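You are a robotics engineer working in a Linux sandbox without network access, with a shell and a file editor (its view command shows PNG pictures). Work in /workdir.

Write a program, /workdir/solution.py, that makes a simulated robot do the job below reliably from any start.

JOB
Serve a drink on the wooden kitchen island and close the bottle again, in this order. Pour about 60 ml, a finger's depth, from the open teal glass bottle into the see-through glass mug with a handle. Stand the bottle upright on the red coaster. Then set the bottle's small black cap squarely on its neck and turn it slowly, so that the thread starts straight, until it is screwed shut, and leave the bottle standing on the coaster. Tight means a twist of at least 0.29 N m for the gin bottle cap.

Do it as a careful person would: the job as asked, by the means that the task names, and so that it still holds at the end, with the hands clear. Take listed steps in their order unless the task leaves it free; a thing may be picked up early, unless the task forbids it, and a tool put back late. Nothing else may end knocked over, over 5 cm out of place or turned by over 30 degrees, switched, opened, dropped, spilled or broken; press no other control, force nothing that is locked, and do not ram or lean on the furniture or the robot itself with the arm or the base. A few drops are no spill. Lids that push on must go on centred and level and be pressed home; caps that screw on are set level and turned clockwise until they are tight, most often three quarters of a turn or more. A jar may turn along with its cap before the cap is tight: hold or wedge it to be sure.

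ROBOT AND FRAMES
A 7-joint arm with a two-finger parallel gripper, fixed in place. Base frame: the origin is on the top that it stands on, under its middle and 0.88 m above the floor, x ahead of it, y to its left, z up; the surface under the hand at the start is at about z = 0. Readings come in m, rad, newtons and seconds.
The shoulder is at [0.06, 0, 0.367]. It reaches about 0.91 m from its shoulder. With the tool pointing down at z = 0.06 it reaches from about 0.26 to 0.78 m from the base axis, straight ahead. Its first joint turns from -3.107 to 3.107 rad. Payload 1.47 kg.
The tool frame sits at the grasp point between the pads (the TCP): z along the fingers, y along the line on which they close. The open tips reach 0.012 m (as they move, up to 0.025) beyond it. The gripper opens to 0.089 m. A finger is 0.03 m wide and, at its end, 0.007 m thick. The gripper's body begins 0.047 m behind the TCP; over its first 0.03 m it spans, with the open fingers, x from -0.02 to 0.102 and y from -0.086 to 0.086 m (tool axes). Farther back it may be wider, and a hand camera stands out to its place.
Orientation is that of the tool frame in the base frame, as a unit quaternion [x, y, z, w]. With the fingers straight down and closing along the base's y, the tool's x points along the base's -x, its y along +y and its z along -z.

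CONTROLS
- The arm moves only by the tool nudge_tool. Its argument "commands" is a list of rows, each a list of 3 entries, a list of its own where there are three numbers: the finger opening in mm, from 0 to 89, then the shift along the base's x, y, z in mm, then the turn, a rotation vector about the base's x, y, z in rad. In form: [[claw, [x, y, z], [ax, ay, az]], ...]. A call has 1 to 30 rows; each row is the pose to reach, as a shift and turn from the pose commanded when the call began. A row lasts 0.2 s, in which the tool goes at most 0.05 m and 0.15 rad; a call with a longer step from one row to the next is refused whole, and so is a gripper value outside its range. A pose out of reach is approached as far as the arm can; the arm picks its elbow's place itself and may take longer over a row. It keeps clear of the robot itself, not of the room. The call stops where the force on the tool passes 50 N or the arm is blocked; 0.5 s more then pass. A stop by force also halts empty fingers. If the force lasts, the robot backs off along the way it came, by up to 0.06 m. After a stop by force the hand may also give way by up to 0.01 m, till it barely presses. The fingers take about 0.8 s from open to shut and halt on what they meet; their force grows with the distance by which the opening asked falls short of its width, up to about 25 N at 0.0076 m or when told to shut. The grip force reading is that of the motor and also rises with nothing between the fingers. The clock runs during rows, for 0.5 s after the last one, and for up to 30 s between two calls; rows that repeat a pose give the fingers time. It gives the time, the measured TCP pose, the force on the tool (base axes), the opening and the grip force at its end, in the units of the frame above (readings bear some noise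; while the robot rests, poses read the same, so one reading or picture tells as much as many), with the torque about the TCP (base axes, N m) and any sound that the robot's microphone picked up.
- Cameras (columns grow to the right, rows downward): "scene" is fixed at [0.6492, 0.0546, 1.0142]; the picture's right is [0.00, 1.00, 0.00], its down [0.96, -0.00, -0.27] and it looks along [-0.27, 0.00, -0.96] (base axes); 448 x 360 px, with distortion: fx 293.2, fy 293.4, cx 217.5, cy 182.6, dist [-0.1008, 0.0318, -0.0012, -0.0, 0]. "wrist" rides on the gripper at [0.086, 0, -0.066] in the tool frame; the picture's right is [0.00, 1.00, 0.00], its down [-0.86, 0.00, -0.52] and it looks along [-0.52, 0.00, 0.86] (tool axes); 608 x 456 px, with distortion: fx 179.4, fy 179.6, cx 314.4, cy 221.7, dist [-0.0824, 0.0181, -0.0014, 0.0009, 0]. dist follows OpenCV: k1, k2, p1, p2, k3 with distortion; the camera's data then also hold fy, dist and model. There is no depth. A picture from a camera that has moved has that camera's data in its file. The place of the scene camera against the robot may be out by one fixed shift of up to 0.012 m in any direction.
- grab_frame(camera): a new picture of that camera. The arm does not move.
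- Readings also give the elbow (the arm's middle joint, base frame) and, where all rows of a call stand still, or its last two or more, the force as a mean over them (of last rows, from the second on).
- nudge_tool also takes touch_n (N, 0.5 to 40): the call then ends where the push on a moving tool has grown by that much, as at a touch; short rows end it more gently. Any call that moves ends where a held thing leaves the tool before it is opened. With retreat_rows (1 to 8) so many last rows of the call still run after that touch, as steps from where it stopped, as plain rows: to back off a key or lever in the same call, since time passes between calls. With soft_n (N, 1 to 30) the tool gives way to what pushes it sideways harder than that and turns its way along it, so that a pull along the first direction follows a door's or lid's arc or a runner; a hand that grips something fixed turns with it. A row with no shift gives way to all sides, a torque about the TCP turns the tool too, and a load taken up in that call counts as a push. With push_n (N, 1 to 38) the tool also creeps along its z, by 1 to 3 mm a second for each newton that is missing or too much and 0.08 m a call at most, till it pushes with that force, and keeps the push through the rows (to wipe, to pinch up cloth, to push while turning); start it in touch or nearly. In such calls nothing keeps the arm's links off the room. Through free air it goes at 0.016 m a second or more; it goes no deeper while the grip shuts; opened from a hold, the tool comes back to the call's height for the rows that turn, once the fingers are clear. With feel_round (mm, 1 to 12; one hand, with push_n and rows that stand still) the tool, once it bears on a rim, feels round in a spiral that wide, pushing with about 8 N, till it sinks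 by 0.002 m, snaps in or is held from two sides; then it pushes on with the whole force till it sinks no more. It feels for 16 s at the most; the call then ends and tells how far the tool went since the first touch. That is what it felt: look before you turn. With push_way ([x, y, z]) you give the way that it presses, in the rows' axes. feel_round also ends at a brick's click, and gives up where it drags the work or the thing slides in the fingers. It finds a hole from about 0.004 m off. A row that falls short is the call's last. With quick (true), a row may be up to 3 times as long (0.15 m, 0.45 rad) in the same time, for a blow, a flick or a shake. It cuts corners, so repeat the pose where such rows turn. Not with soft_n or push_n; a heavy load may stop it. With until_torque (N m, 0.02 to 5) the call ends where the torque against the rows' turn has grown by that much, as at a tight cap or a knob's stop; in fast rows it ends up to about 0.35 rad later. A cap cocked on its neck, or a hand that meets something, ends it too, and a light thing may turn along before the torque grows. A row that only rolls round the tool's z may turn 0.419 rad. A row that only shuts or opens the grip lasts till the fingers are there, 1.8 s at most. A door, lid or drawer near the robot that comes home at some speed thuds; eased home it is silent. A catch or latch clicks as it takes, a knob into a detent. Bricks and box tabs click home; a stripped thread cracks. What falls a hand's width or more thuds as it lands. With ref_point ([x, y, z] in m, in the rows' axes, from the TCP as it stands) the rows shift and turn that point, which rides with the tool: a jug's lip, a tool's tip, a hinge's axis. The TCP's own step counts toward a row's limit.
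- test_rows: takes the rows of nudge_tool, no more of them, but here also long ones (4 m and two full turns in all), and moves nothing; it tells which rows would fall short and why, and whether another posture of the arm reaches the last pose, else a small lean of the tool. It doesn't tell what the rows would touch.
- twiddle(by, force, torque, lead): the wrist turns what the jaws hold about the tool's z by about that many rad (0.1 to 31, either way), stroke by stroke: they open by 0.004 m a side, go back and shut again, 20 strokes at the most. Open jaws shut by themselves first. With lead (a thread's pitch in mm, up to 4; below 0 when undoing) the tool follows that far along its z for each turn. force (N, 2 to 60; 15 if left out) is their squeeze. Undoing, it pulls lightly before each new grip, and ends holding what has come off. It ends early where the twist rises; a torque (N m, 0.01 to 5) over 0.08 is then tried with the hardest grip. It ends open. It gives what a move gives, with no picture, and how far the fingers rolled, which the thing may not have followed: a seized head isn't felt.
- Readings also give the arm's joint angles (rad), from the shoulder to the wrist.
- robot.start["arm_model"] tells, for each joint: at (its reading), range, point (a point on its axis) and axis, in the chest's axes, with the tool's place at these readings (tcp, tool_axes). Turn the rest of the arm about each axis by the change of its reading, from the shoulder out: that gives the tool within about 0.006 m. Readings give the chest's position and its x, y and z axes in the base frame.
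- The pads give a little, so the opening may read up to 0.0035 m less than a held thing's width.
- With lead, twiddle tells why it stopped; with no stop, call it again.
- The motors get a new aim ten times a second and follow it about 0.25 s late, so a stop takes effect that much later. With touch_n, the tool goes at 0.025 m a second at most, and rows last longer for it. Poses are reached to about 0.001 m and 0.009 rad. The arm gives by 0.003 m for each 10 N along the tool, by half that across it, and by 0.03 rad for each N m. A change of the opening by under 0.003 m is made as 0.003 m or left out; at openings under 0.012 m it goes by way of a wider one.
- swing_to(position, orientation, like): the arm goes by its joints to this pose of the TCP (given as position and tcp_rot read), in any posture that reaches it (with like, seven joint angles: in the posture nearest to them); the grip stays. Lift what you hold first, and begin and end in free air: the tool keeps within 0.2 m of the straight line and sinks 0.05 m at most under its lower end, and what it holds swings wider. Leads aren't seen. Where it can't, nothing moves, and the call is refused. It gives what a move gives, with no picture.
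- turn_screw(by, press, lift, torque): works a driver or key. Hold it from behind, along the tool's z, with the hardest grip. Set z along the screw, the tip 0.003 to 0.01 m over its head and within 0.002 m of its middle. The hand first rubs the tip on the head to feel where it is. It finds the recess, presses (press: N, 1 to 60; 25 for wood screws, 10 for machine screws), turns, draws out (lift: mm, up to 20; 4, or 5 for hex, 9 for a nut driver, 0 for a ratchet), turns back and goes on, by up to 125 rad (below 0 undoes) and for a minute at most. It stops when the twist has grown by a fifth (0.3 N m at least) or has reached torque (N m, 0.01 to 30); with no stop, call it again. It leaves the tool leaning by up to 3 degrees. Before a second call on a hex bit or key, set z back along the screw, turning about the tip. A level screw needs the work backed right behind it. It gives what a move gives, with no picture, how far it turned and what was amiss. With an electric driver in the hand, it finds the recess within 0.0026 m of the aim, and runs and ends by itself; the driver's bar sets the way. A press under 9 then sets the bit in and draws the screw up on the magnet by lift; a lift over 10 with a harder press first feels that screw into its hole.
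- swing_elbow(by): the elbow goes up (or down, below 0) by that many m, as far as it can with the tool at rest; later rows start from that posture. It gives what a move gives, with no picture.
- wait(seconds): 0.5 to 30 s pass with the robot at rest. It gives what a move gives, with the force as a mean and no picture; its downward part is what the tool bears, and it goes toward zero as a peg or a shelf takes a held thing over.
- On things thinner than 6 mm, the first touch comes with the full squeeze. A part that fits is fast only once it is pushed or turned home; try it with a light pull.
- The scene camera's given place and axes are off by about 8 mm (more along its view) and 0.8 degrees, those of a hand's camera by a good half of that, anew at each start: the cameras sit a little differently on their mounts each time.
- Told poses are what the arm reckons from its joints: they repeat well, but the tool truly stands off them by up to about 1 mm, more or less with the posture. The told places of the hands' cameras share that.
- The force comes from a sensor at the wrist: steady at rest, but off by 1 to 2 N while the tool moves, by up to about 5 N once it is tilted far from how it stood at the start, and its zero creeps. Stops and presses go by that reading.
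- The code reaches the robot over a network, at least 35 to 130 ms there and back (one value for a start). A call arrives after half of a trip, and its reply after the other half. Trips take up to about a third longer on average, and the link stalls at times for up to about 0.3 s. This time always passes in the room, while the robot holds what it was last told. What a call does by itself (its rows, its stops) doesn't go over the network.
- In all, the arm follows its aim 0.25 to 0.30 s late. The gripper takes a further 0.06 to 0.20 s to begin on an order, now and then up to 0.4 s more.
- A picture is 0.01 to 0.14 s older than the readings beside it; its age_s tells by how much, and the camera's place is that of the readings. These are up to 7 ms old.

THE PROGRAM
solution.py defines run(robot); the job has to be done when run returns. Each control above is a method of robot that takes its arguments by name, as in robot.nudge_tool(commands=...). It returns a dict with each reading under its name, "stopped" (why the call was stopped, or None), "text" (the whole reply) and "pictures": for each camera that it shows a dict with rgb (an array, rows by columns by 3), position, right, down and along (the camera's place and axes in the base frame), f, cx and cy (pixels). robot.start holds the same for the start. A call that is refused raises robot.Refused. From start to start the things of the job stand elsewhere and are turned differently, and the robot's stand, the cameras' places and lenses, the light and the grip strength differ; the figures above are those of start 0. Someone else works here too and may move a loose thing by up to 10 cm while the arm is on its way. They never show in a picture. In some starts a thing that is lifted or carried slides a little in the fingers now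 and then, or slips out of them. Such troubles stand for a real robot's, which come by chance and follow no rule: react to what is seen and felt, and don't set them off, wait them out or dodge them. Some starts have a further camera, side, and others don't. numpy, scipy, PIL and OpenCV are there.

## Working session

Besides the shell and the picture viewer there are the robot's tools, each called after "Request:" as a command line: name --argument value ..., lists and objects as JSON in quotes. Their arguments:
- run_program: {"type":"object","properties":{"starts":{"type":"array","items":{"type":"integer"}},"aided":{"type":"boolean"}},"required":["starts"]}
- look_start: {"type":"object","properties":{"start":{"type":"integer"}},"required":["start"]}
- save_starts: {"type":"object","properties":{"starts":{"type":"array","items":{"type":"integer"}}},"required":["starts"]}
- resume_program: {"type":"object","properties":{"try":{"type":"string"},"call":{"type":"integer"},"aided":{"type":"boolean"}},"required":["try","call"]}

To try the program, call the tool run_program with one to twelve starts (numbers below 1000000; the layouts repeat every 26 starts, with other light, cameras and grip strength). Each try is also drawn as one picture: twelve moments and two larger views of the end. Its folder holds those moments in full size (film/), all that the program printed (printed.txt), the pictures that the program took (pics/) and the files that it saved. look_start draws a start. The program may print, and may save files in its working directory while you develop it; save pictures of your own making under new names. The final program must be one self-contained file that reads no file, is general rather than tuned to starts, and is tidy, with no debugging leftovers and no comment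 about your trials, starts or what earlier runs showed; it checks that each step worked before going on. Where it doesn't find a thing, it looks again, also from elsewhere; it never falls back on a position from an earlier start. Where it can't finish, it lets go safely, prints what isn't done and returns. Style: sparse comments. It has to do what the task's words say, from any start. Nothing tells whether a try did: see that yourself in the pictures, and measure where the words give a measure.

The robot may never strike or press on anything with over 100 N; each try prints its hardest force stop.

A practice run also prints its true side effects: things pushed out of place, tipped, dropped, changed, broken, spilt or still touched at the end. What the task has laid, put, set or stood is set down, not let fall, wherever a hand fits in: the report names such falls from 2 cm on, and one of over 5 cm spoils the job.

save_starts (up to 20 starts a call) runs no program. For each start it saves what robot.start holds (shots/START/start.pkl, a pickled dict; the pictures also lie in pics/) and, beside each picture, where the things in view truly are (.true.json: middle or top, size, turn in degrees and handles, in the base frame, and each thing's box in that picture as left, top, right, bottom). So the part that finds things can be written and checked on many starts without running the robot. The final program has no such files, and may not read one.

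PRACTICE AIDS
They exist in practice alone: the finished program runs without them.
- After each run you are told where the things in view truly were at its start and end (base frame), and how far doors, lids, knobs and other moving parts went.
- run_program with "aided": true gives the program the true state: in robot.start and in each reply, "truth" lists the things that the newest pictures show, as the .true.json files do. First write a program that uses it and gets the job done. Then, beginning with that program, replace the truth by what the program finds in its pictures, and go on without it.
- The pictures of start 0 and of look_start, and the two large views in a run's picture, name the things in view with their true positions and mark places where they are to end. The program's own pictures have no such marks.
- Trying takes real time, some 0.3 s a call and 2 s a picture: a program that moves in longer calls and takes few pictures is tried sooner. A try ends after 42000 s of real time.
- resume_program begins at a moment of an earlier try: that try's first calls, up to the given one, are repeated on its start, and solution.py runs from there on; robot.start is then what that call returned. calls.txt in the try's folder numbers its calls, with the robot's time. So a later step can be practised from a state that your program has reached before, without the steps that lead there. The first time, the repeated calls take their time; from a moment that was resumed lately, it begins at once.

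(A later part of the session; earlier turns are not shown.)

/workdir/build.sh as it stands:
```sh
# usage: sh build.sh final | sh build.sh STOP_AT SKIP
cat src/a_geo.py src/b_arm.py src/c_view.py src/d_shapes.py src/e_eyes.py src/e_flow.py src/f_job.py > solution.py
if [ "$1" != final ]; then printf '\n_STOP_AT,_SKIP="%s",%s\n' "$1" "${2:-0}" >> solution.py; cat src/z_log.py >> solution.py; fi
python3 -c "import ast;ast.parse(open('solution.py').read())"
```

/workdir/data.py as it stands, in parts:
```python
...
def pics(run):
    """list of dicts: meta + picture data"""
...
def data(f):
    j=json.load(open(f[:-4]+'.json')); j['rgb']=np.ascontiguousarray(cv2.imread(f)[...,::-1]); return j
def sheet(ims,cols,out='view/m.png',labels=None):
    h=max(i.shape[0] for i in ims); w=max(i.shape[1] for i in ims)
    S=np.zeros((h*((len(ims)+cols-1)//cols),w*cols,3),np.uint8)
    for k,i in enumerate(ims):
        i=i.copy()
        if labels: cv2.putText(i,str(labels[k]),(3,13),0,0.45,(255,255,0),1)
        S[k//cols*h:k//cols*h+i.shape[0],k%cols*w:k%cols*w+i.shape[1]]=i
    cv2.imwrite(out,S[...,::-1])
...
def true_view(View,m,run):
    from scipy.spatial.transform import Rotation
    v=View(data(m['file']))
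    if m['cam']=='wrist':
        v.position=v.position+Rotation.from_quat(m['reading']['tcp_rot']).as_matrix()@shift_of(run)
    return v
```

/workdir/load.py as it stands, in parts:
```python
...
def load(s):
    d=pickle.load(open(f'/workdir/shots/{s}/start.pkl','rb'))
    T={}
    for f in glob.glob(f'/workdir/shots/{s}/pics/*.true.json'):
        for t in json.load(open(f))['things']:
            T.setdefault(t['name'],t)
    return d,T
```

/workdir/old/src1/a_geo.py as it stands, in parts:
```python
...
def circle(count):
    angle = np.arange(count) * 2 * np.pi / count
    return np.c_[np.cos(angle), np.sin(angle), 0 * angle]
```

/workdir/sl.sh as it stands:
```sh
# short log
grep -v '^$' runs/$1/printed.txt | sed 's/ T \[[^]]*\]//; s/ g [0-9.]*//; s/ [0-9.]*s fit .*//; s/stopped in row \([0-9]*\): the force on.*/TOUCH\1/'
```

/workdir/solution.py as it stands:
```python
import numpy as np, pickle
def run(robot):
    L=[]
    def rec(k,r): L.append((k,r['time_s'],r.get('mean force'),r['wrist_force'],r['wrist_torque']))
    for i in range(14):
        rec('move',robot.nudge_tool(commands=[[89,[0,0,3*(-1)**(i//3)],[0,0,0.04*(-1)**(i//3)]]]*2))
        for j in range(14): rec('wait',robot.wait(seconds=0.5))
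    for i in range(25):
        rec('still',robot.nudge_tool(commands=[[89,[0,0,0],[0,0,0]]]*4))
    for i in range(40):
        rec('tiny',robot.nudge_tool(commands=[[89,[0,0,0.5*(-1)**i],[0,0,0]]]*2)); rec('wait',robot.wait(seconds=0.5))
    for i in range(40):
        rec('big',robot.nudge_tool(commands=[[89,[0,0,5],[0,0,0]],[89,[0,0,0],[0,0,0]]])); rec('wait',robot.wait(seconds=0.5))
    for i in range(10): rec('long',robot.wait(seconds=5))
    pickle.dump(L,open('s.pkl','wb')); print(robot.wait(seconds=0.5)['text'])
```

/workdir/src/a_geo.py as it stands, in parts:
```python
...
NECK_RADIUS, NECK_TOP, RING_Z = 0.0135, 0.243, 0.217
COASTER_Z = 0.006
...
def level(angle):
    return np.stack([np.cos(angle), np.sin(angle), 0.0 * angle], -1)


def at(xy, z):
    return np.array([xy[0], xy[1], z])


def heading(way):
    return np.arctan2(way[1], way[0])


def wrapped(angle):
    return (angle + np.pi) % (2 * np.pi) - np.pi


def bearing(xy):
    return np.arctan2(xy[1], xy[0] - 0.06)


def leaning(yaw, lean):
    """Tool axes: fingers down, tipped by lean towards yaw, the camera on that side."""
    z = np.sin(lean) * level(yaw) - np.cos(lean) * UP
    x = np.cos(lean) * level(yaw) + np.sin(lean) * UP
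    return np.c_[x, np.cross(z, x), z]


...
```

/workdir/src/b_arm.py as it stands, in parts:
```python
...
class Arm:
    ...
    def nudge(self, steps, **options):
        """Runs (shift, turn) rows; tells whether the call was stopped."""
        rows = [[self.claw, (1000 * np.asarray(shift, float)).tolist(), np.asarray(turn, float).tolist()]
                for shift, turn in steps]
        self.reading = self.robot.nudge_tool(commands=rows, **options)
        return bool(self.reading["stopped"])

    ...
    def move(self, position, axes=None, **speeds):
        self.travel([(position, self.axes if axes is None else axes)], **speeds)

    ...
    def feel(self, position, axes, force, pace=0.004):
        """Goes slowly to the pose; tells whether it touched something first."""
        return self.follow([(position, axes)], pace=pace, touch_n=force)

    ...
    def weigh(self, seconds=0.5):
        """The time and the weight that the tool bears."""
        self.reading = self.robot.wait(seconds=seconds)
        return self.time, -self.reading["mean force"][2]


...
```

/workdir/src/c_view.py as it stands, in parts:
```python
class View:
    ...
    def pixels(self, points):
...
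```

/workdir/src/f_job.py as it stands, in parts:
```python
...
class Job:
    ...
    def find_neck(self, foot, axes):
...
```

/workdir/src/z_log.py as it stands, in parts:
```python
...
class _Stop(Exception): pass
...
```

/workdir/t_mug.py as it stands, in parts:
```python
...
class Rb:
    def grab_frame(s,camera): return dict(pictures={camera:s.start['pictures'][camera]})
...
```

```bash
cd /workdir && cat data.py | head -60; sh sl.sh 023_start24 | awk '/== take_cap/{c++} c==2||c==4' | sed 's/ q \[[^]]*\]//; s/F \[[^]]*\]//; s/ w 0.034//' | grep -E 'TOUCH|>|==|Trouble' | cut -c1-150
```

```text
import pickle,glob,json,cv2,numpy as np,os
def pics(run):
    """list of dicts: meta + picture data"""
    meta=pickle.load(open(run+'/meta.pkl','rb'))
    fs=sorted(f for f in glob.glob(run+'/pics/*.png') if not os.path.basename(f).startswith('000_'))
    assert len(fs)==len(meta),(run,len(fs),len(meta))
    for m,f in zip(meta,fs):
        assert f.endswith(m['cam']+'.png'),f
        m['file']=f
    return meta
def data(f):
    j=json.load(open(f[:-4]+'.json')); j['rgb']=np.ascontiguousarray(cv2.imread(f)[...,::-1]); return j
def sheet(ims,cols,out='view/m.png',labels=None):
    h=max(i.shape[0] for i in ims); w=max(i.shape[1] for i in ims)
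    S=np.zeros((h*((len(ims)+cols-1)//cols),w*cols,3),np.uint8)
    for k,i in enumerate(ims):
        i=i.copy()
        if labels: cv2.putText(i,str(labels[k]),(3,13),0,0.45,(255,255,0),1)
        S[k//cols*h:k//cols*h+i.shape[0],k%cols*w:k%cols*w+i.shape[1]]=i
    cv2.imwrite(out,S[...,::-1])
import re
def shift_of(run):
    l=[l for l in open(run+'/printed.txt') if ' fit ' in l][-1]
    return np.array(re.search(r'fit \S+ \[([^]]*)\]',l).group(1).split(),float)/1000
def true_view(View,m,run):
    from scipy.spatial.transform import Rotation
    v=View(data(m['file']))
    if m['cam']=='wrist':
        v.position=v.position+Rotation.from_quat(m['reading']['tcp_rot']).as_matrix()@shift_of(run)
    return v
== take_cap
  > take_cap cap [0.7682 0.0286] 0.63 [0.63] err [-1.8 -0.4]
  > take_cap cap [0.7702 0.0294] 0.55 [0.55] err [0.2 0.4]
  > up 80.16 lying 57.95
  > end [0. 0. 1.] [0.7697 0.0289] ([0.77, 0.029, 0.012], 0.0, 0)
  >cap [0.7696 0.0294] 0.45 [0.49] err [-0.4  0.4]
== set_cap
  > find_neck bottle [0.4881 0.0247] 0.67 [0.67] err [-0.9  0.7]
  > set_cap neck [0.488  0.0256] 0.28 [0.28] err [-1.   1.6]
 #192 nudge 273.6 [0.488, 0.0256, 0.2769]   K[0.487, 0.025, 0.261] y1.0 t0 in[-4, 1, 15] TOUCH8
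 #195 nudge 277.9 [0.4878, 0.0255, 0.2768]   K[0.487, 0.025, 0.261] y1.0 t0 in[-4, 0, 15] TOUCH7
 #198 nudge 282.4 [0.4879, 0.0258, 0.2767]   K[0.487, 0.025, 0.261] y1.0 t0 in[-4, 1, 15] TOUCH8
 #201 nudge 286.9 [0.4874, 0.0261, 0.2768]   K[0.487, 0.026, 0.261] y1.0 t0 in[-3, 0, 15] TOUCH8
 #204 nudge 291.2 [0.4872, 0.0262, 0.277]   K[0.487, 0.026, 0.261] y1.0 t0 in[-3, 0, 16] TOUCH7
 #207 nudge 295.7 [0.4873, 0.0251, 0.2769]   K[0.487, 0.025, 0.261] y1.0 t0 in[-3, 0, 16] TOUCH8
 #210 nudge 300.1 [0.4883, 0.0247, 0.2769]   K[0.488, 0.024, 0.261] y1.0 t0 in[-3, 1, 16] TOUCH8
 #213 nudge 304.5 [0.4873, 0.0252, 0.2768]   K[0.487, 0.025, 0.261] y1.0 t0 in[-3, 0, 15] TOUCH8
 #216 nudge 309.0 [0.4889, 0.0253, 0.2767]   K[0.489, 0.025, 0.261] y1.0 t0 in[-3, 0, 15] TOUCH9
 #219 nudge 313.5 [0.4887, 0.0267, 0.2765]   K[0.488, 0.026, 0.261] y1.0 t0 in[-4, 1, 15] TOUCH8
 #222 nudge 318.0 [0.4869, 0.0258, 0.2769]   K[0.486, 0.025, 0.261] y1.0 t0 in[-4, 1, 15] TOUCH8
 #225 nudge 322.3 [0.4882, 0.026, 0.2769]   K[0.488, 0.026, 0.261] y1.0 t0 in[-3, 0, 16] TOUCH8
 #228 nudge 326.8 [0.4877, 0.0239, 0.2768]   K[0.487, 0.024, 0.261] y1.0 t0 in[-4, 0, 15] TOUCH8
 #231 nudge 331.4 [0.4882, 0.0268, 0.2768]   K[0.488, 0.027, 0.261] y1.0 t0 in[-3, 0, 15] TOUCH8
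 #234 nudge 335.9 [0.4865, 0.0252, 0.2768]   K[0.486, 0.025, 0.261] y1.0 t0 in[-4, 0, 15] TOUCH8
 #237 nudge 340.2 [0.4873, 0.0247, 0.2767]   K[0.487, 0.024, 0.261] y1.0 t0 in[-3, 1, 15] TOUCH7
 #240 nudge 344.6 [0.4878, 0.0267, 0.2766]   K[0.488, 0.026, 0.261] y1.0 t0 in[-3, 1, 15] TOUCH8
 #243 nudge 349.0 [0.4892, 0.0256, 0.2767]   K[0.489, 0.025, 0.261] y1.0 t0 in[-3, 1, 15] TOUCH8
 #246 nudge 353.4 [0.486, 0.0269, 0.2768]   K[0.486, 0.026, 0.261] y1.0 t0 in[-3, 1, 15] TOUCH8
 #249 nudge 358.2 [0.4878, 0.0268, 0.2767]   K[0.487, 0.026, 0.261] y1.0 t0 in[-4, 1, 15] TOUCH9
 #252 nudge 362.6 [0.4873, 0.0271, 0.2767]   K[0.487, 0.027, 0.261] y1.0 t0 in[-4, 0, 15] TOUCH8
 #255 nudge 366.9 [0.4875, 0.0264, 0.2768]   K[0.487, 0.026, 0.261] y1.0 t1 in[-4, 0, 15] TOUCH8
 #258 nudge 371.2 [0.487, 0.0262, 0.277]   K[0.486, 0.026, 0.261] y1.0 t1 in[-4, 0, 16] TOUCH7
 #261 nudge 375.5 [0.4869, 0.0249, 0.2767]   K[0.487, 0.024, 0.261] y1.0 t0 in[-3, 1, 15] TOUCH7
 #264 nudge 379.9 [0.4869, 0.0258, 0.2765]   K[0.486, 0.026, 0.261] y1.0 t0 in[-4, 0, 15] TOUCH8
Trouble: the cap did not go over the neck
== let_go
 #268 nudge 389.8 [0.77, 0.029, 0.0273]   K[0.77, 0.029, 0.012] y1.0 t0 in[-3, 0, 15] TOUCH8
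== survey
  > survey bottle [0.4812 0.0205] 0.57 [0.61 0.33 0.56 0.55] err [-7.8 -3.5]
  > survey cap [0.764  0.0257] 0.79 [0.44 0.84 0.75 0.78] err [-6.  -3.3]
  > survey mug [ 0.3652 -0.0033] 0.64 [0.23 0.79 0.48 0.64] err [-4.9 -1.8]
== take_cap
  > take_cap cap [0.7694 0.0286] 0.64 [0.64] err [-1.6  0.6]
  > take_cap cap [0.7714 0.0285] 0.54 [0.54] err [0.4 0.5]
  > up 86.78 lying 62.72
  > end [0. 0. 1.] [0.7709 0.0285] ([0.771, 0.028, 0.012], 0.0, 0)
  >cap [0.771  0.0288] 0.46 [0.5] err [-0.   0.8]
== set_cap
  > find_neck bottle [0.4894 0.0241] 0.67 [0.67] err [-0.6  0.1]
  > set_cap neck [0.4892 0.0251] 0.28 [0.28] err [-0.8  1.1]
 #394 nudge 584.5 [0.4898, 0.0254, 0.2766]   K[0.489, 0.025, 0.261] y1.0 t0 in[-4, 0, 15] TOUCH8
 #397 nudge 589.0 [0.4896, 0.0244, 0.2766]   K[0.489, 0.024, 0.261] y1.0 t0 in[-4, 0, 15] TOUCH8
 #400 nudge 593.5 [0.489, 0.0249, 0.2766]   K[0.488, 0.025, 0.261] y1.0 t0 in[-4, 0, 15] TOUCH9
 #403 nudge 598.0 [0.4891, 0.026, 0.2763]   K[0.489, 0.026, 0.261] y1.0 t1 in[-3, 0, 15] TOUCH8
 #406 nudge 602.5 [0.4886, 0.0251, 0.2766]   K[0.488, 0.025, 0.261] y1.0 t0 in[-4, 0, 15] TOUCH8
 #409 nudge 607.0 [0.4905, 0.025, 0.2766]   K[0.49, 0.025, 0.261] y1.0 t0 in[-4, 0, 15] TOUCH8
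 #412 nudge 611.4 [0.4891, 0.0245, 0.2766]   K[0.489, 0.024, 0.261] y1.0 t0 in[-3, 1, 15] TOUCH8
 #415 nudge 615.8 [0.4899, 0.0257, 0.2766]   B[0.491, 0.024, 0.127] y-73.0 t0 K[0.489, 0.026, 0.261] y1.0 t0 in[-4, 0, 15] TOUCH8
 #418 nudge 620.2 [0.4882, 0.0238, 0.2765]   K[0.487, 0.024, 0.261] y1.0 t0 in[-4, 0, 15] TOUCH8
 #421 nudge 624.8 [0.4888, 0.0257, 0.2766]   B[0.491, 0.024, 0.127] y-73.0 t0 K[0.488, 0.025, 0.261] y1.0 t0 in[-4, 1, 15] TOUCH9
 #424 nudge 629.0 [0.4902, 0.0244, 0.2763]   B[0.491, 0.024, 0.127] y-73.0 t0 K[0.489, 0.024, 0.261] y1.0 t0 in[-4, 0, 15] TOUCH7
 #427 nudge 633.6 [0.4884, 0.0242, 0.2764]   K[0.488, 0.024, 0.261] y1.0 t1 in[-4, 0, 15] TOUCH9
 #430 nudge 638.0 [0.4895, 0.0237, 0.2765]   K[0.489, 0.023, 0.261] y1.0 t0 in[-4, 1, 15] TOUCH8
 #433 nudge 642.4 [0.4877, 0.0257, 0.2765]   K[0.487, 0.026, 0.261] y1.0 t0 in[-4, 0, 15] TOUCH8
 #436 nudge 646.8 [0.4883, 0.025, 0.2764]   K[0.488, 0.025, 0.261] y1.0 t0 in[-3, 0, 15] TOUCH8
 #439 nudge 651.2 [0.4899, 0.0266, 0.2766]   K[0.489, 0.026, 0.261] y1.0 t1 in[-4, 0, 15] TOUCH8
 #442 nudge 655.7 [0.4909, 0.0257, 0.2765]   K[0.49, 0.025, 0.261] y1.0 t0 in[-4, 1, 15] TOUCH8
 #445 nudge 660.2 [0.4886, 0.0264, 0.2766]   K[0.488, 0.026, 0.261] y1.0 t0 in[-4, 0, 15] TOUCH9
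 #448 nudge 664.6 [0.4905, 0.0249, 0.2762]   K[0.49, 0.025, 0.261] y1.0 t0 in[-4, 0, 15] TOUCH8
 #451 nudge 669.0 [0.4899, 0.0248, 0.2765]   K[0.489, 0.025, 0.261] y1.0 t0 in[-4, 0, 15] TOUCH8
 #454 nudge 673.5 [0.4901, 0.0241, 0.2765]   K[0.49, 0.024, 0.261] y1.0 t0 in[-3, 0, 15] TOUCH8
 #457 nudge 678.0 [0.4898, 0.0251, 0.2764]   K[0.489, 0.025, 0.261] y1.0 t0 in[-4, 0, 15] TOUCH8
 #460 nudge 682.5 [0.4881, 0.0249, 0.2767]   K[0.487, 0.025, 0.261] y1.0 t0 in[-4, 0, 15] TOUCH9
 #463 nudge 687.0 [0.4887, 0.0231, 0.2764]   K[0.488, 0.023, 0.261] y1.0 t0 in[-4, 0, 15] TOUCH8
 #466 nudge 691.4 [0.4908, 0.026, 0.2765]   K[0.49, 0.026, 0.261] y1.0 t0 in[-4, 0, 15] TOUCH8
Trouble: the cap did not go over the neck
== let_go
 #470 nudge 701.3 [0.7717, 0.0281, 0.0268]   K[0.771, 0.028, 0.012] y0.0 t0 in[-4, 0, 14] TOUCH8
```

```bash
cd /workdir && grep -l feel_round runs/*/solution.py | tr '\n' ' '; cat > t_neck.py <<'E'
from data import *
import sys
for f in 'a_geo b_arm c_view d_shapes'.split(): exec(open('src/%s.py'%f).read())
ims=[];L=[]
for run in sorted(sum((glob.glob(a) for a in sys.argv[1:]),[])):
  for m in [m for m in pics(run) if 'find_neck' in m['stack'][:3]][:3]:
    v=true_view(View,m,run); c=np.array(m['truth']['gin bottle']['centre'][:2])
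    u=v.pixels(at(c,COASTER_Z+0.225)).astype(int); im=data(m['file'])['rgb']
    im=np.pad(im,((100,100),(100,100),(0,0)))[u[1]+100-65:u[1]+100+65,u[0]+100-65:u[0]+100+65]
    im=cv2.resize(im,None,fx=3,fy=3,interpolation=cv2.INTER_CUBIC)
    for r,z in ((NECK_RADIUS,RING_Z+0.001),(NECK_RADIUS,NECK_TOP)):
        for p in v.pixels(v.rim(at(c,COASTER_Z)[None],r,z,ALL_ROUND[::2])[0][0]): cv2.circle(im,tuple(((p-u+65+0.5)*3).astype(int).tolist()),1,(255,0,0) if z<0.23 else (255,255,0),-1)
    ims.append(im); L.append(run[9:])
sheet(ims,4,labels=L)
E
python3 t_neck.py 'runs/023*'; python3 - <<'E'
import pickle,numpy as np
for r in ('024_start17','024_start21'):
    d=pickle.load(open(f'/workdir/runs/{r}/s.pkl','rb'))
    b=np.array([d[i+1][4] for i in range(len(d)) if d[i][0]=='big']); print('torque redraw',np.diff(b,axis=0).std(0)/2**.5)
    b=np.array([d[i][4] for i in range(len(d)) if d[i][0]=='still']); print('torque still',np.diff(b,axis=0).std(0)/2**.5)
E
```

```text
runs/015_start3/solution.py torque redraw [0.01946693 0.02771129 0.00375096]
torque still [0.00452616 0.00816497 0.00432009]
torque redraw [0.0286423  0.02681787 0.00493215]
torque still [0.01289649 0.01232869 0.00519582]
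```

View /workdir/view/m.png

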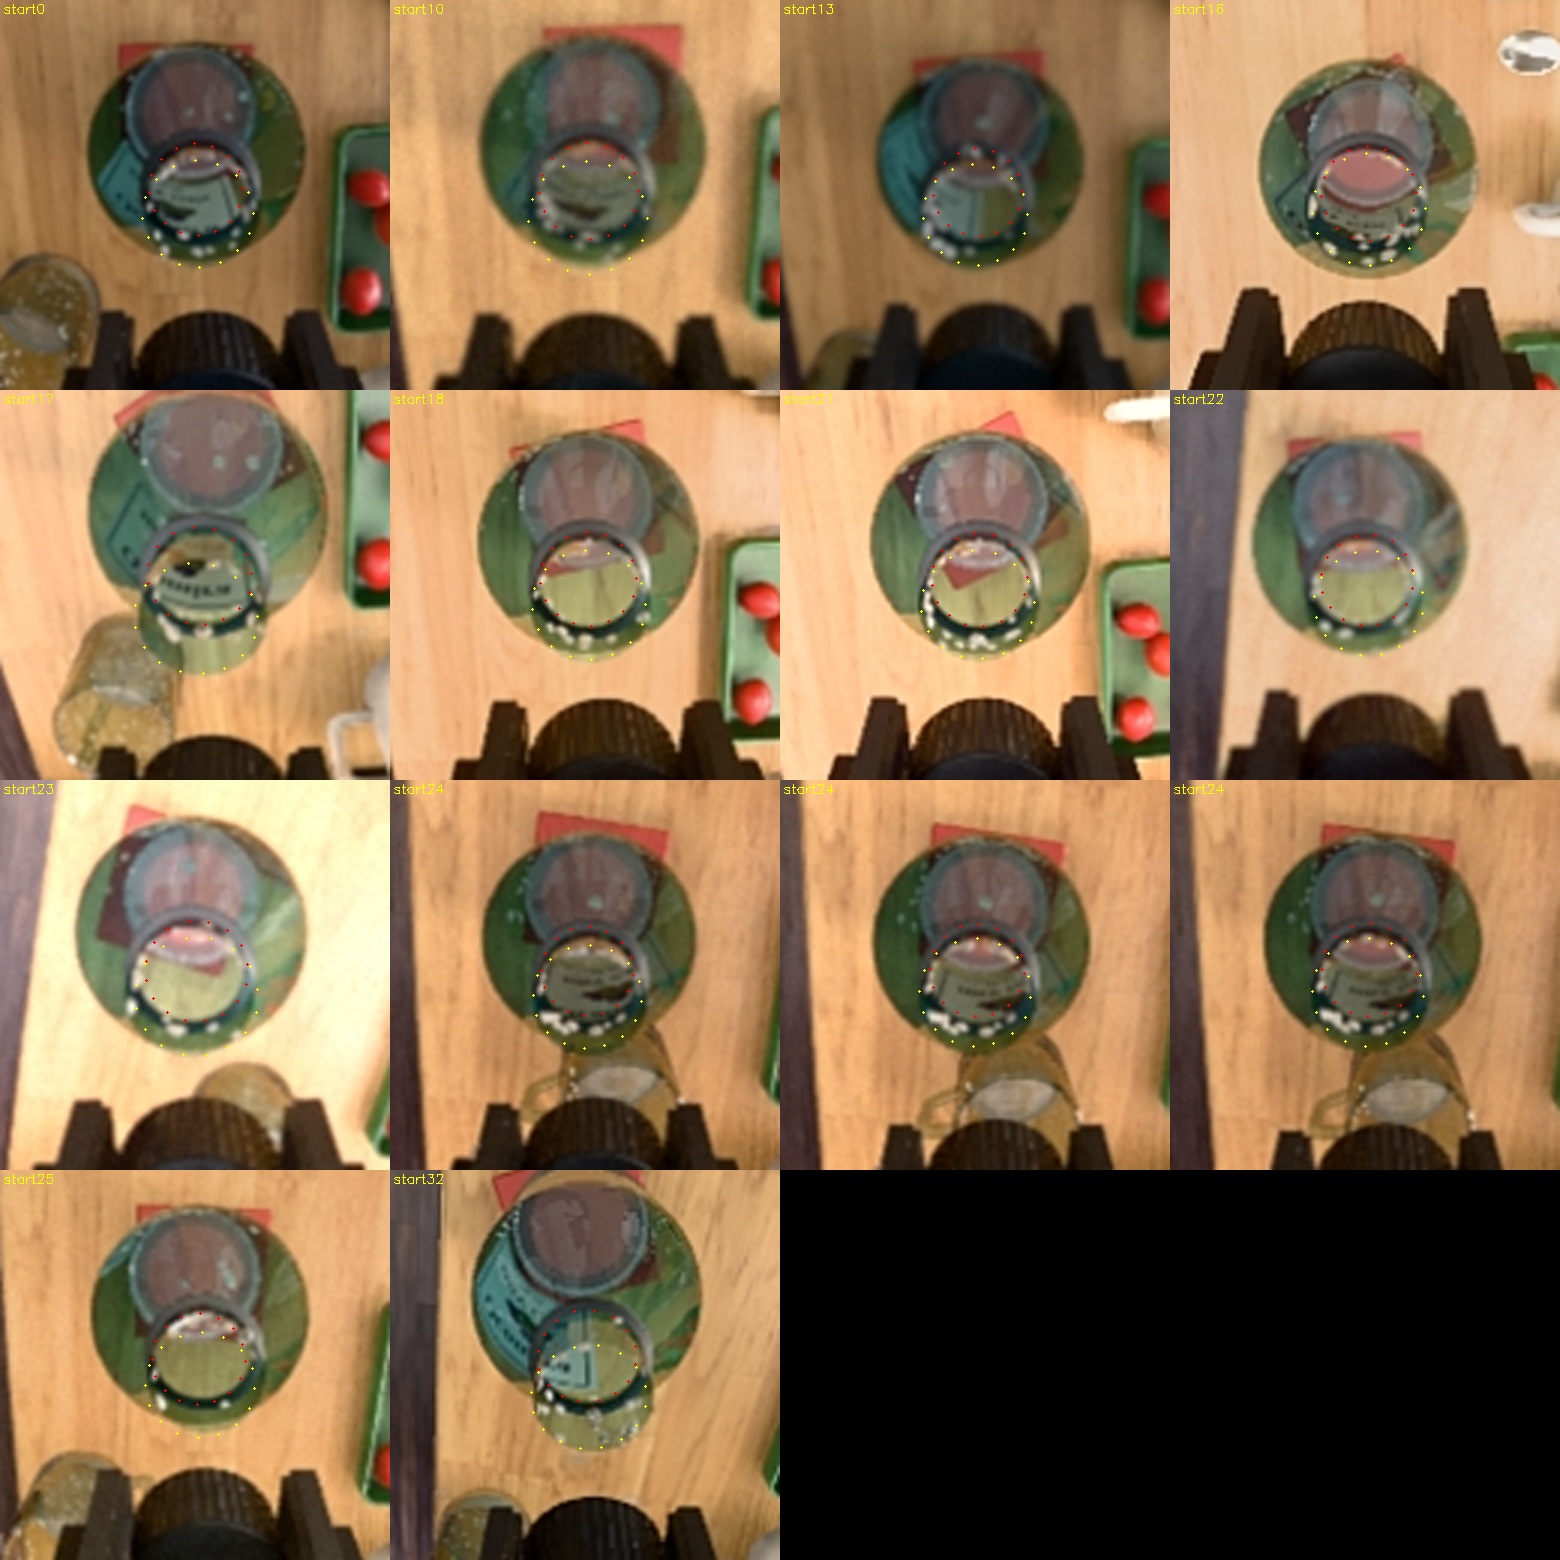

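```bash
cd /workdir && grep -n -B12 -A12 feel_round runs/015_start3/solution.py | head -50; grep -v '^$' runs/015_start3/printed.txt | tail -22 | cut -c1-330
```

```text
94-    def st(tag,r):
95-        h.last=r; a=things(r).get('gin bottle cap',{}); b=things(r).get('gin bottle',{}); c=things(r).get('coaster',{})
96-        print(tag,r['time_s'],r['position'],'z',h.R[:2,2],'F',r['wrist_force'],'T',r['wrist_torque'],'cap',a.get('centre'),a.get('tilt'),'bot',b.get('centre'),b.get('tilt'),(r['stopped'] or '')[:200])
97-    def go(d,w=(0,0,0),n=1,**kw): return robot.nudge_tool(commands=[[h.claw,[1000*float(x)*(i+1)/n for x in d],[float(x)*(i+1)/n for x in w]] for i in range(n)],**kw)
98-    p0=np.array([0.5028,0.116,0.276]); R=frame([0,0,-1],h.R[:,0])
99-    for o in ([1,0],[2,0],[3,0],[0,2],[0,-2],[-2,0],[4.5,0]):
100-        p=p0+0.001*np.array(o+[0])
101-        h.move(p,R); st('over %s'%o,h.move(p,R))
102-        st('   down',go([0,0,-0.02],n=10,touch_n=3))
103-        if h.p[2]>0.262:
104-            st('   push',go([0,0,0],n=8,push_n=4))
105-            if h.p[2]>0.262 and o[0]>2.5:
106:                r=go([0,0,0],n=4,push_n=6,feel_round=5); st('   feel',r); print(r['text'][:600])
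107-        st('   up',go([0,0,0.276-h.p[2]],n=4))
108-    print('\n'*2500)
   down 117.0 [0.5005, 0.1166, 0.2759] z [-0.0003 -0.0063] F [0.4, -0.1, 0.5] T [-0.02, 0.01, -0.01] cap [0.501, 0.117, 0.261] 0 bot [0.504, 0.117, 0.127] 0 stopped in row 3: the force on the tool changed by as much as was asked; the commanded pose now lies on the row's line, as far along as the tool got
   push 119.3 [0.5007, 0.1164, 0.2757] z [ 0.003  -0.0033] F [0.2, -0.3, 5.1] T [0.08, 0.0, -0.01] cap [0.501, 0.117, 0.261] 0 bot [0.504, 0.117, 0.127] 0 
   up 120.8 [0.5009, 0.1162, 0.2758] z [ 0.0011 -0.0026] F [-0.1, 0.1, 3.5] T [0.05, -0.01, 0.0] cap [0.501, 0.116, 0.261] 0 bot [0.504, 0.116, 0.127] 0 
over [4.5, 0] 122.5 [0.5077, 0.1158, 0.2763] z [-0.0037  0.0015] F [-0.8, 0.2, 4.4] T [0.01, 0.02, 0.0] cap [0.508, 0.116, 0.261] 0 bot [0.507, 0.116, 0.128] 2 
   down 123.7 [0.5079, 0.1157, 0.2759] z [0.0007 0.0019] F [0.3, 0.1, -0.5] T [-0.01, 0.03, -0.01] cap [0.508, 0.116, 0.261] 0 bot [0.504, 0.116, 0.127] 0 stopped in row 3: the force on the tool changed by as much as was asked; the commanded pose now lies on the row's line, as far along as the tool got
   push 126.0 [0.508, 0.1162, 0.2759] z [ 0.0037 -0.0015] F [0.4, -0.2, 2.9] T [-0.08, 0.07, -0.01] cap [0.508, 0.116, 0.261] 0 bot [0.504, 0.117, 0.127] 0 
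   feel 142.8 [0.5092, 0.1208, 0.2764] z [ 0.0056 -0.0022] F [-0.9, -1.4, 5.9] T [-0.14, 0.05, -0.01] cap [0.51, 0.121, 0.262] 0 bot [0.505, 0.119, 0.128] 1 
time_s: 142.8
position: [0.5092, 0.1208, 0.2764]
tcp_rot: [0.363, 0.932, 0.0, 0.003]
wrist_force: [-0.9, -1.4, 5.9]
mean force: [0.09, -0.03, 5.75]
wrist_torque: [-0.14, 0.05, -0.01]
gripper_width: 0.034
grasp_force: 22.1
joint angles: [-0.08, 0.044, 0.347, 2.147, -0.023, 0.951, -2.117]
elbow: [0.123, 0.013, 0.6581]
joints allow a turn about the tool's z of: [5.061, -0.873]
the tool went since the first touch: [0.0015, 0.0047, 0.0007]
chest position: [-0.0001, -0.0001, 0.367]
chest axes: [[1.0, 0.0, 0.0001], [0.0, 1.0, 0.0], [-0.0001, 0.0, 1.0]]
   up 144.3 [0.5093, 0.1209, 0.2763] z [ 0.0056 -0.0022] F [-0.7, -1.6, 5.6] T [-0.11, 0.07, 0.0] cap [0.51, 0.121, 0.261] 0 bot [0.505, 0.119, 0.128] 1 
```

```bash
cd /workdir && cat > src/z_rim.py <<'E'

def _rim(self, foot, lean):
    arm, axes = self.arm, leaning(bearing(self.place["bottle"]), lean)
    aim = at(self.find_neck(foot, axes), COASTER_Z + NECK_TOP) - axes @ foot
    T=arm.robot.T; L=[]
    for k in range(16):
        d=(0.0016,0.0035)[k%2]*level(k*2.4)
        arm.move(at(aim+d, aim[2] + 0.008), axes, pace=0.015); arm.weigh(); z=(arm.reading['mean force'],arm.torque)
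        if not arm.feel(at(arm.position, aim[2] - 0.008), axes, 2, 0.002): print('IN'); arm.move(at(arm.position, aim[2] + 0.012), axes, pace=0.006); continue
        p0=arm.position
        if k<8: arm.nudge([((0,0,-0.001*j),(0,0,0)) for j in (1,2,3,3,3,3)])
        else: arm.nudge([((0,0,0),(0,0,0))]*8,push_n=10,push_way=[0,0,-1])
        F=np.array(arm.reading.get('mean force',arm.force))-z[0]; M=arm.torque-z[1]-np.cross(axes@foot,F); c=np.array([-M[1],M[0]])/F[2]
        arm.robot.grab_frame(camera='scene') if k in (0,8,15) else 0
        print('RIM',k,'neck from cap',np.round(-d[:2]*1000,1),np.round(1000*(np.array(T['gin bottle']['centre'][:2])-T['gin bottle cap']['centre'][:2]),1),'F',F.round(1),'contact',np.round(c*1000,1),'err deg',round(np.degrees(wrapped(heading(c)-heading(-d)))),'moved',np.round(1000*(arm.position-p0),1),T['gin bottle cap']['tilt'],T['gin bottle']['tilt'],T['gin bottle']['centre'])
        arm.move(at(arm.position, aim[2] + 0.008), axes, pace=0.006)
    raise _Stop()
Job.set_cap=_rim
E
sh build.sh none 1 && cat src/z_rim.py >> solution.py
```

```text
(no output)
```

Request:
run_program --starts '[24,22,17]' --aided true

```text
start 24: the program ran to its end; ended at 198 s after 145 calls; force stops 0; side effects: gin bottle/cap is still touched; picture: runs/025_start24/film.png
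truly, at the start (base frame, m): gin bottle middle [0.66, 0.094, 0.122], turned -39.0 degrees; glass mug middle [0.366, 0.013, 0.05], turned 106.0 degrees; coaster middle [0.492, 0.02, 0.003], turned 84.0 degrees; blender lid middle [0.35, -0.45, 0.3], turned 180.0 degrees; blender jug middle [0.325, -0.45, 0.203], turned -180.0 degrees; milk jug middle [0.26, -0.162, 0.065], turned 90.0 degrees; blender rotor middle [0.35, -0.45, 0.127], turned to -0.0 degrees (shut 0.0, open 360.0); strawberry middle [0.417, -0.195, 0.017], turned -13.0 degrees; mixer head middle [0.69, -0.441, 0.247], turned to -0.0 degrees (shut 0.0, open 52.0); strawberry middle [0.425, -0.161, 0.016], turned 22.0 degrees
truly, at the end (base frame, m): gin bottle middle [0.493, 0.024, 0.127], turned -74.0 degrees; glass mug middle [0.366, 0.013, 0.05], turned 106.0 degrees; coaster middle [0.494, 0.02, 0.003], turned 84.0 degrees; gin bottle cap middle [0.486, 0.021, 0.262], turned 1.0 degrees; strawberry middle [0.452, -0.141, 0.015], turned -105.0 degrees; strawberry middle [0.425, -0.161, 0.016], turned 22.0 degrees; cream jug middle [0.59, -0.173, 0.045], turned 90.0 degrees; strawberry middle [0.373, -0.139, 0.015], turned -3.0 degrees; punnet middle [0.42, -0.17, 0.015], turned 0.0 degrees; strawberry middle [0.461, -0.194, 0.016], turned -20.0 degrees; strawberry middle [0.417, -0.195, 0.017], turned -13.0 degrees; strawberry middle [0.378, -0.189, 0.017], turned 1.0 degrees; milk jug middle [0.26, -0.162, 0.065], turned 90.0 degrees; teaspoon middle [0.69, -0.18, 0.004], turned 85.0 degrees; fork middle [0.745, -0.2, 0.002], turned 92.0 degrees
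truly, parts that move: blender rotor turns from 0 (shut) to 360 (open) degrees: -0 at the start, -0 to -0 on the way, -0 at the end; mixer head turns from 0 (shut) to 52 (open) degrees: -0 at the start, -0 to -0 on the way, -0 at the end; blender speed dial turns from 0 (shut) to 120 (open) degrees: 0 at the start, 0 to 0 on the way, 0 at the end; mixer whisk turns from 0 (shut) to 360 (open) degrees: -0 at the start, -0 to -0 on the way, -0 at the end

start 22: the program ran to its end; ended at 192 s after 142 calls; force stops 0; side effects: gin bottle/cap is still touched; picture: runs/025_start22/film.png
truly, at the start (base frame, m): gin bottle middle [0.657, -0.036, 0.122], turned 24.0 degrees; glass mug middle [0.303, -0.019, 0.05], turned 103.0 degrees; coaster middle [0.489, 0.067, 0.003], turned -168.0 degrees
truly, at the end (base frame, m): gin bottle middle [0.496, 0.064, 0.127], turned 24.0 degrees; glass mug middle [0.303, -0.019, 0.05], turned 103.0 degrees; coaster middle [0.491, 0.067, 0.003], turned -168.0 degrees; gin bottle cap middle [0.489, 0.061, 0.263], turned 6.0 degrees; strawberry middle [0.452, -0.141, 0.015], turned -105.0 degrees; strawberry middle [0.425, -0.161, 0.016], turned 22.0 degrees; cream jug middle [0.59, -0.173, 0.045], turned 90.0 degrees; strawberry middle [0.373, -0.139, 0.015], turned -3.0 degrees; punnet middle [0.42, -0.17, 0.015], turned 0.0 degrees; strawberry middle [0.461, -0.194, 0.016], turned -20.0 degrees; strawberry middle [0.417, -0.195, 0.017], turned -13.0 degrees; strawberry middle [0.378, -0.189, 0.017], turned 1.0 degrees; milk jug middle [0.26, -0.162, 0.065], turned 90.0 degrees; teaspoon middle [0.69, -0.18, 0.004], turned 85.0 degrees
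truly, parts that move: mixer whisk turns from 0 (shut) to 360 (open) degrees: -0 at the start, -0 to -0 on the way, -0 at the end; mixer head turns from 0 (shut) to 52 (open) degrees: -0 at the start, -0 to -0 on the way, -0 at the end

start 17: the program ran to its end; ended at 191 s after 141 calls; force stops 0; side effects: gin bottle/cap is still touched; picture: runs/025_start17/film.png
truly, at the start (base frame, m): gin bottle middle [0.636, 0.017, 0.122], turned -73.0 degrees; glass mug middle [0.251, 0.049, 0.05], turned 142.0 degrees; coaster middle [0.408, -0.034, 0.003], turned 116.0 degrees
truly, at the end (base frame, m): gin bottle middle [0.414, -0.03, 0.127], turned -118.0 degrees; glass mug middle [0.251, 0.049, 0.05], turned 142.0 degrees; coaster middle [0.409, -0.034, 0.003], turned 116.0 degrees; gin bottle cap middle [0.408, -0.033, 0.264], turned -8.0 degrees; strawberry middle [0.402, -0.141, 0.015], turned -105.0 degrees; strawberry middle [0.375, -0.161, 0.016], turned 22.0 degrees; strawberry middle [0.323, -0.139, 0.015], turned -3.0 degrees; punnet middle [0.37, -0.17, 0.015], turned 0.0 degrees; cream jug middle [0.54, -0.173, 0.045], turned 90.0 degrees; strawberry middle [0.411, -0.194, 0.016], turned -20.0 degrees; strawberry middle [0.367, -0.195, 0.017], turned -13.0 degrees; strawberry middle [0.328, -0.189, 0.017], turned 1.0 degrees; milk jug middle [0.21, -0.162, 0.065], turned 90.0 degrees; teaspoon middle [0.64, -0.18, 0.004], turned 85.0 degrees; blender speed dial middle [0.3, -0.362, 0.048], turned to 0.0 degrees (shut 0.0, open 120.0); fork middle [0.695, -0.2, 0.002], turned 92.0 degrees
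truly, parts that move: mixer whisk turns from 0 (shut) to 360 (open) degrees: -0 at the start, -0 to -0 on the way, -0 at the end; blender speed dial turns from 0 (shut) to 120 (open) degrees: 0 at the start, 0 to 0 on the way, 0 at the end
```

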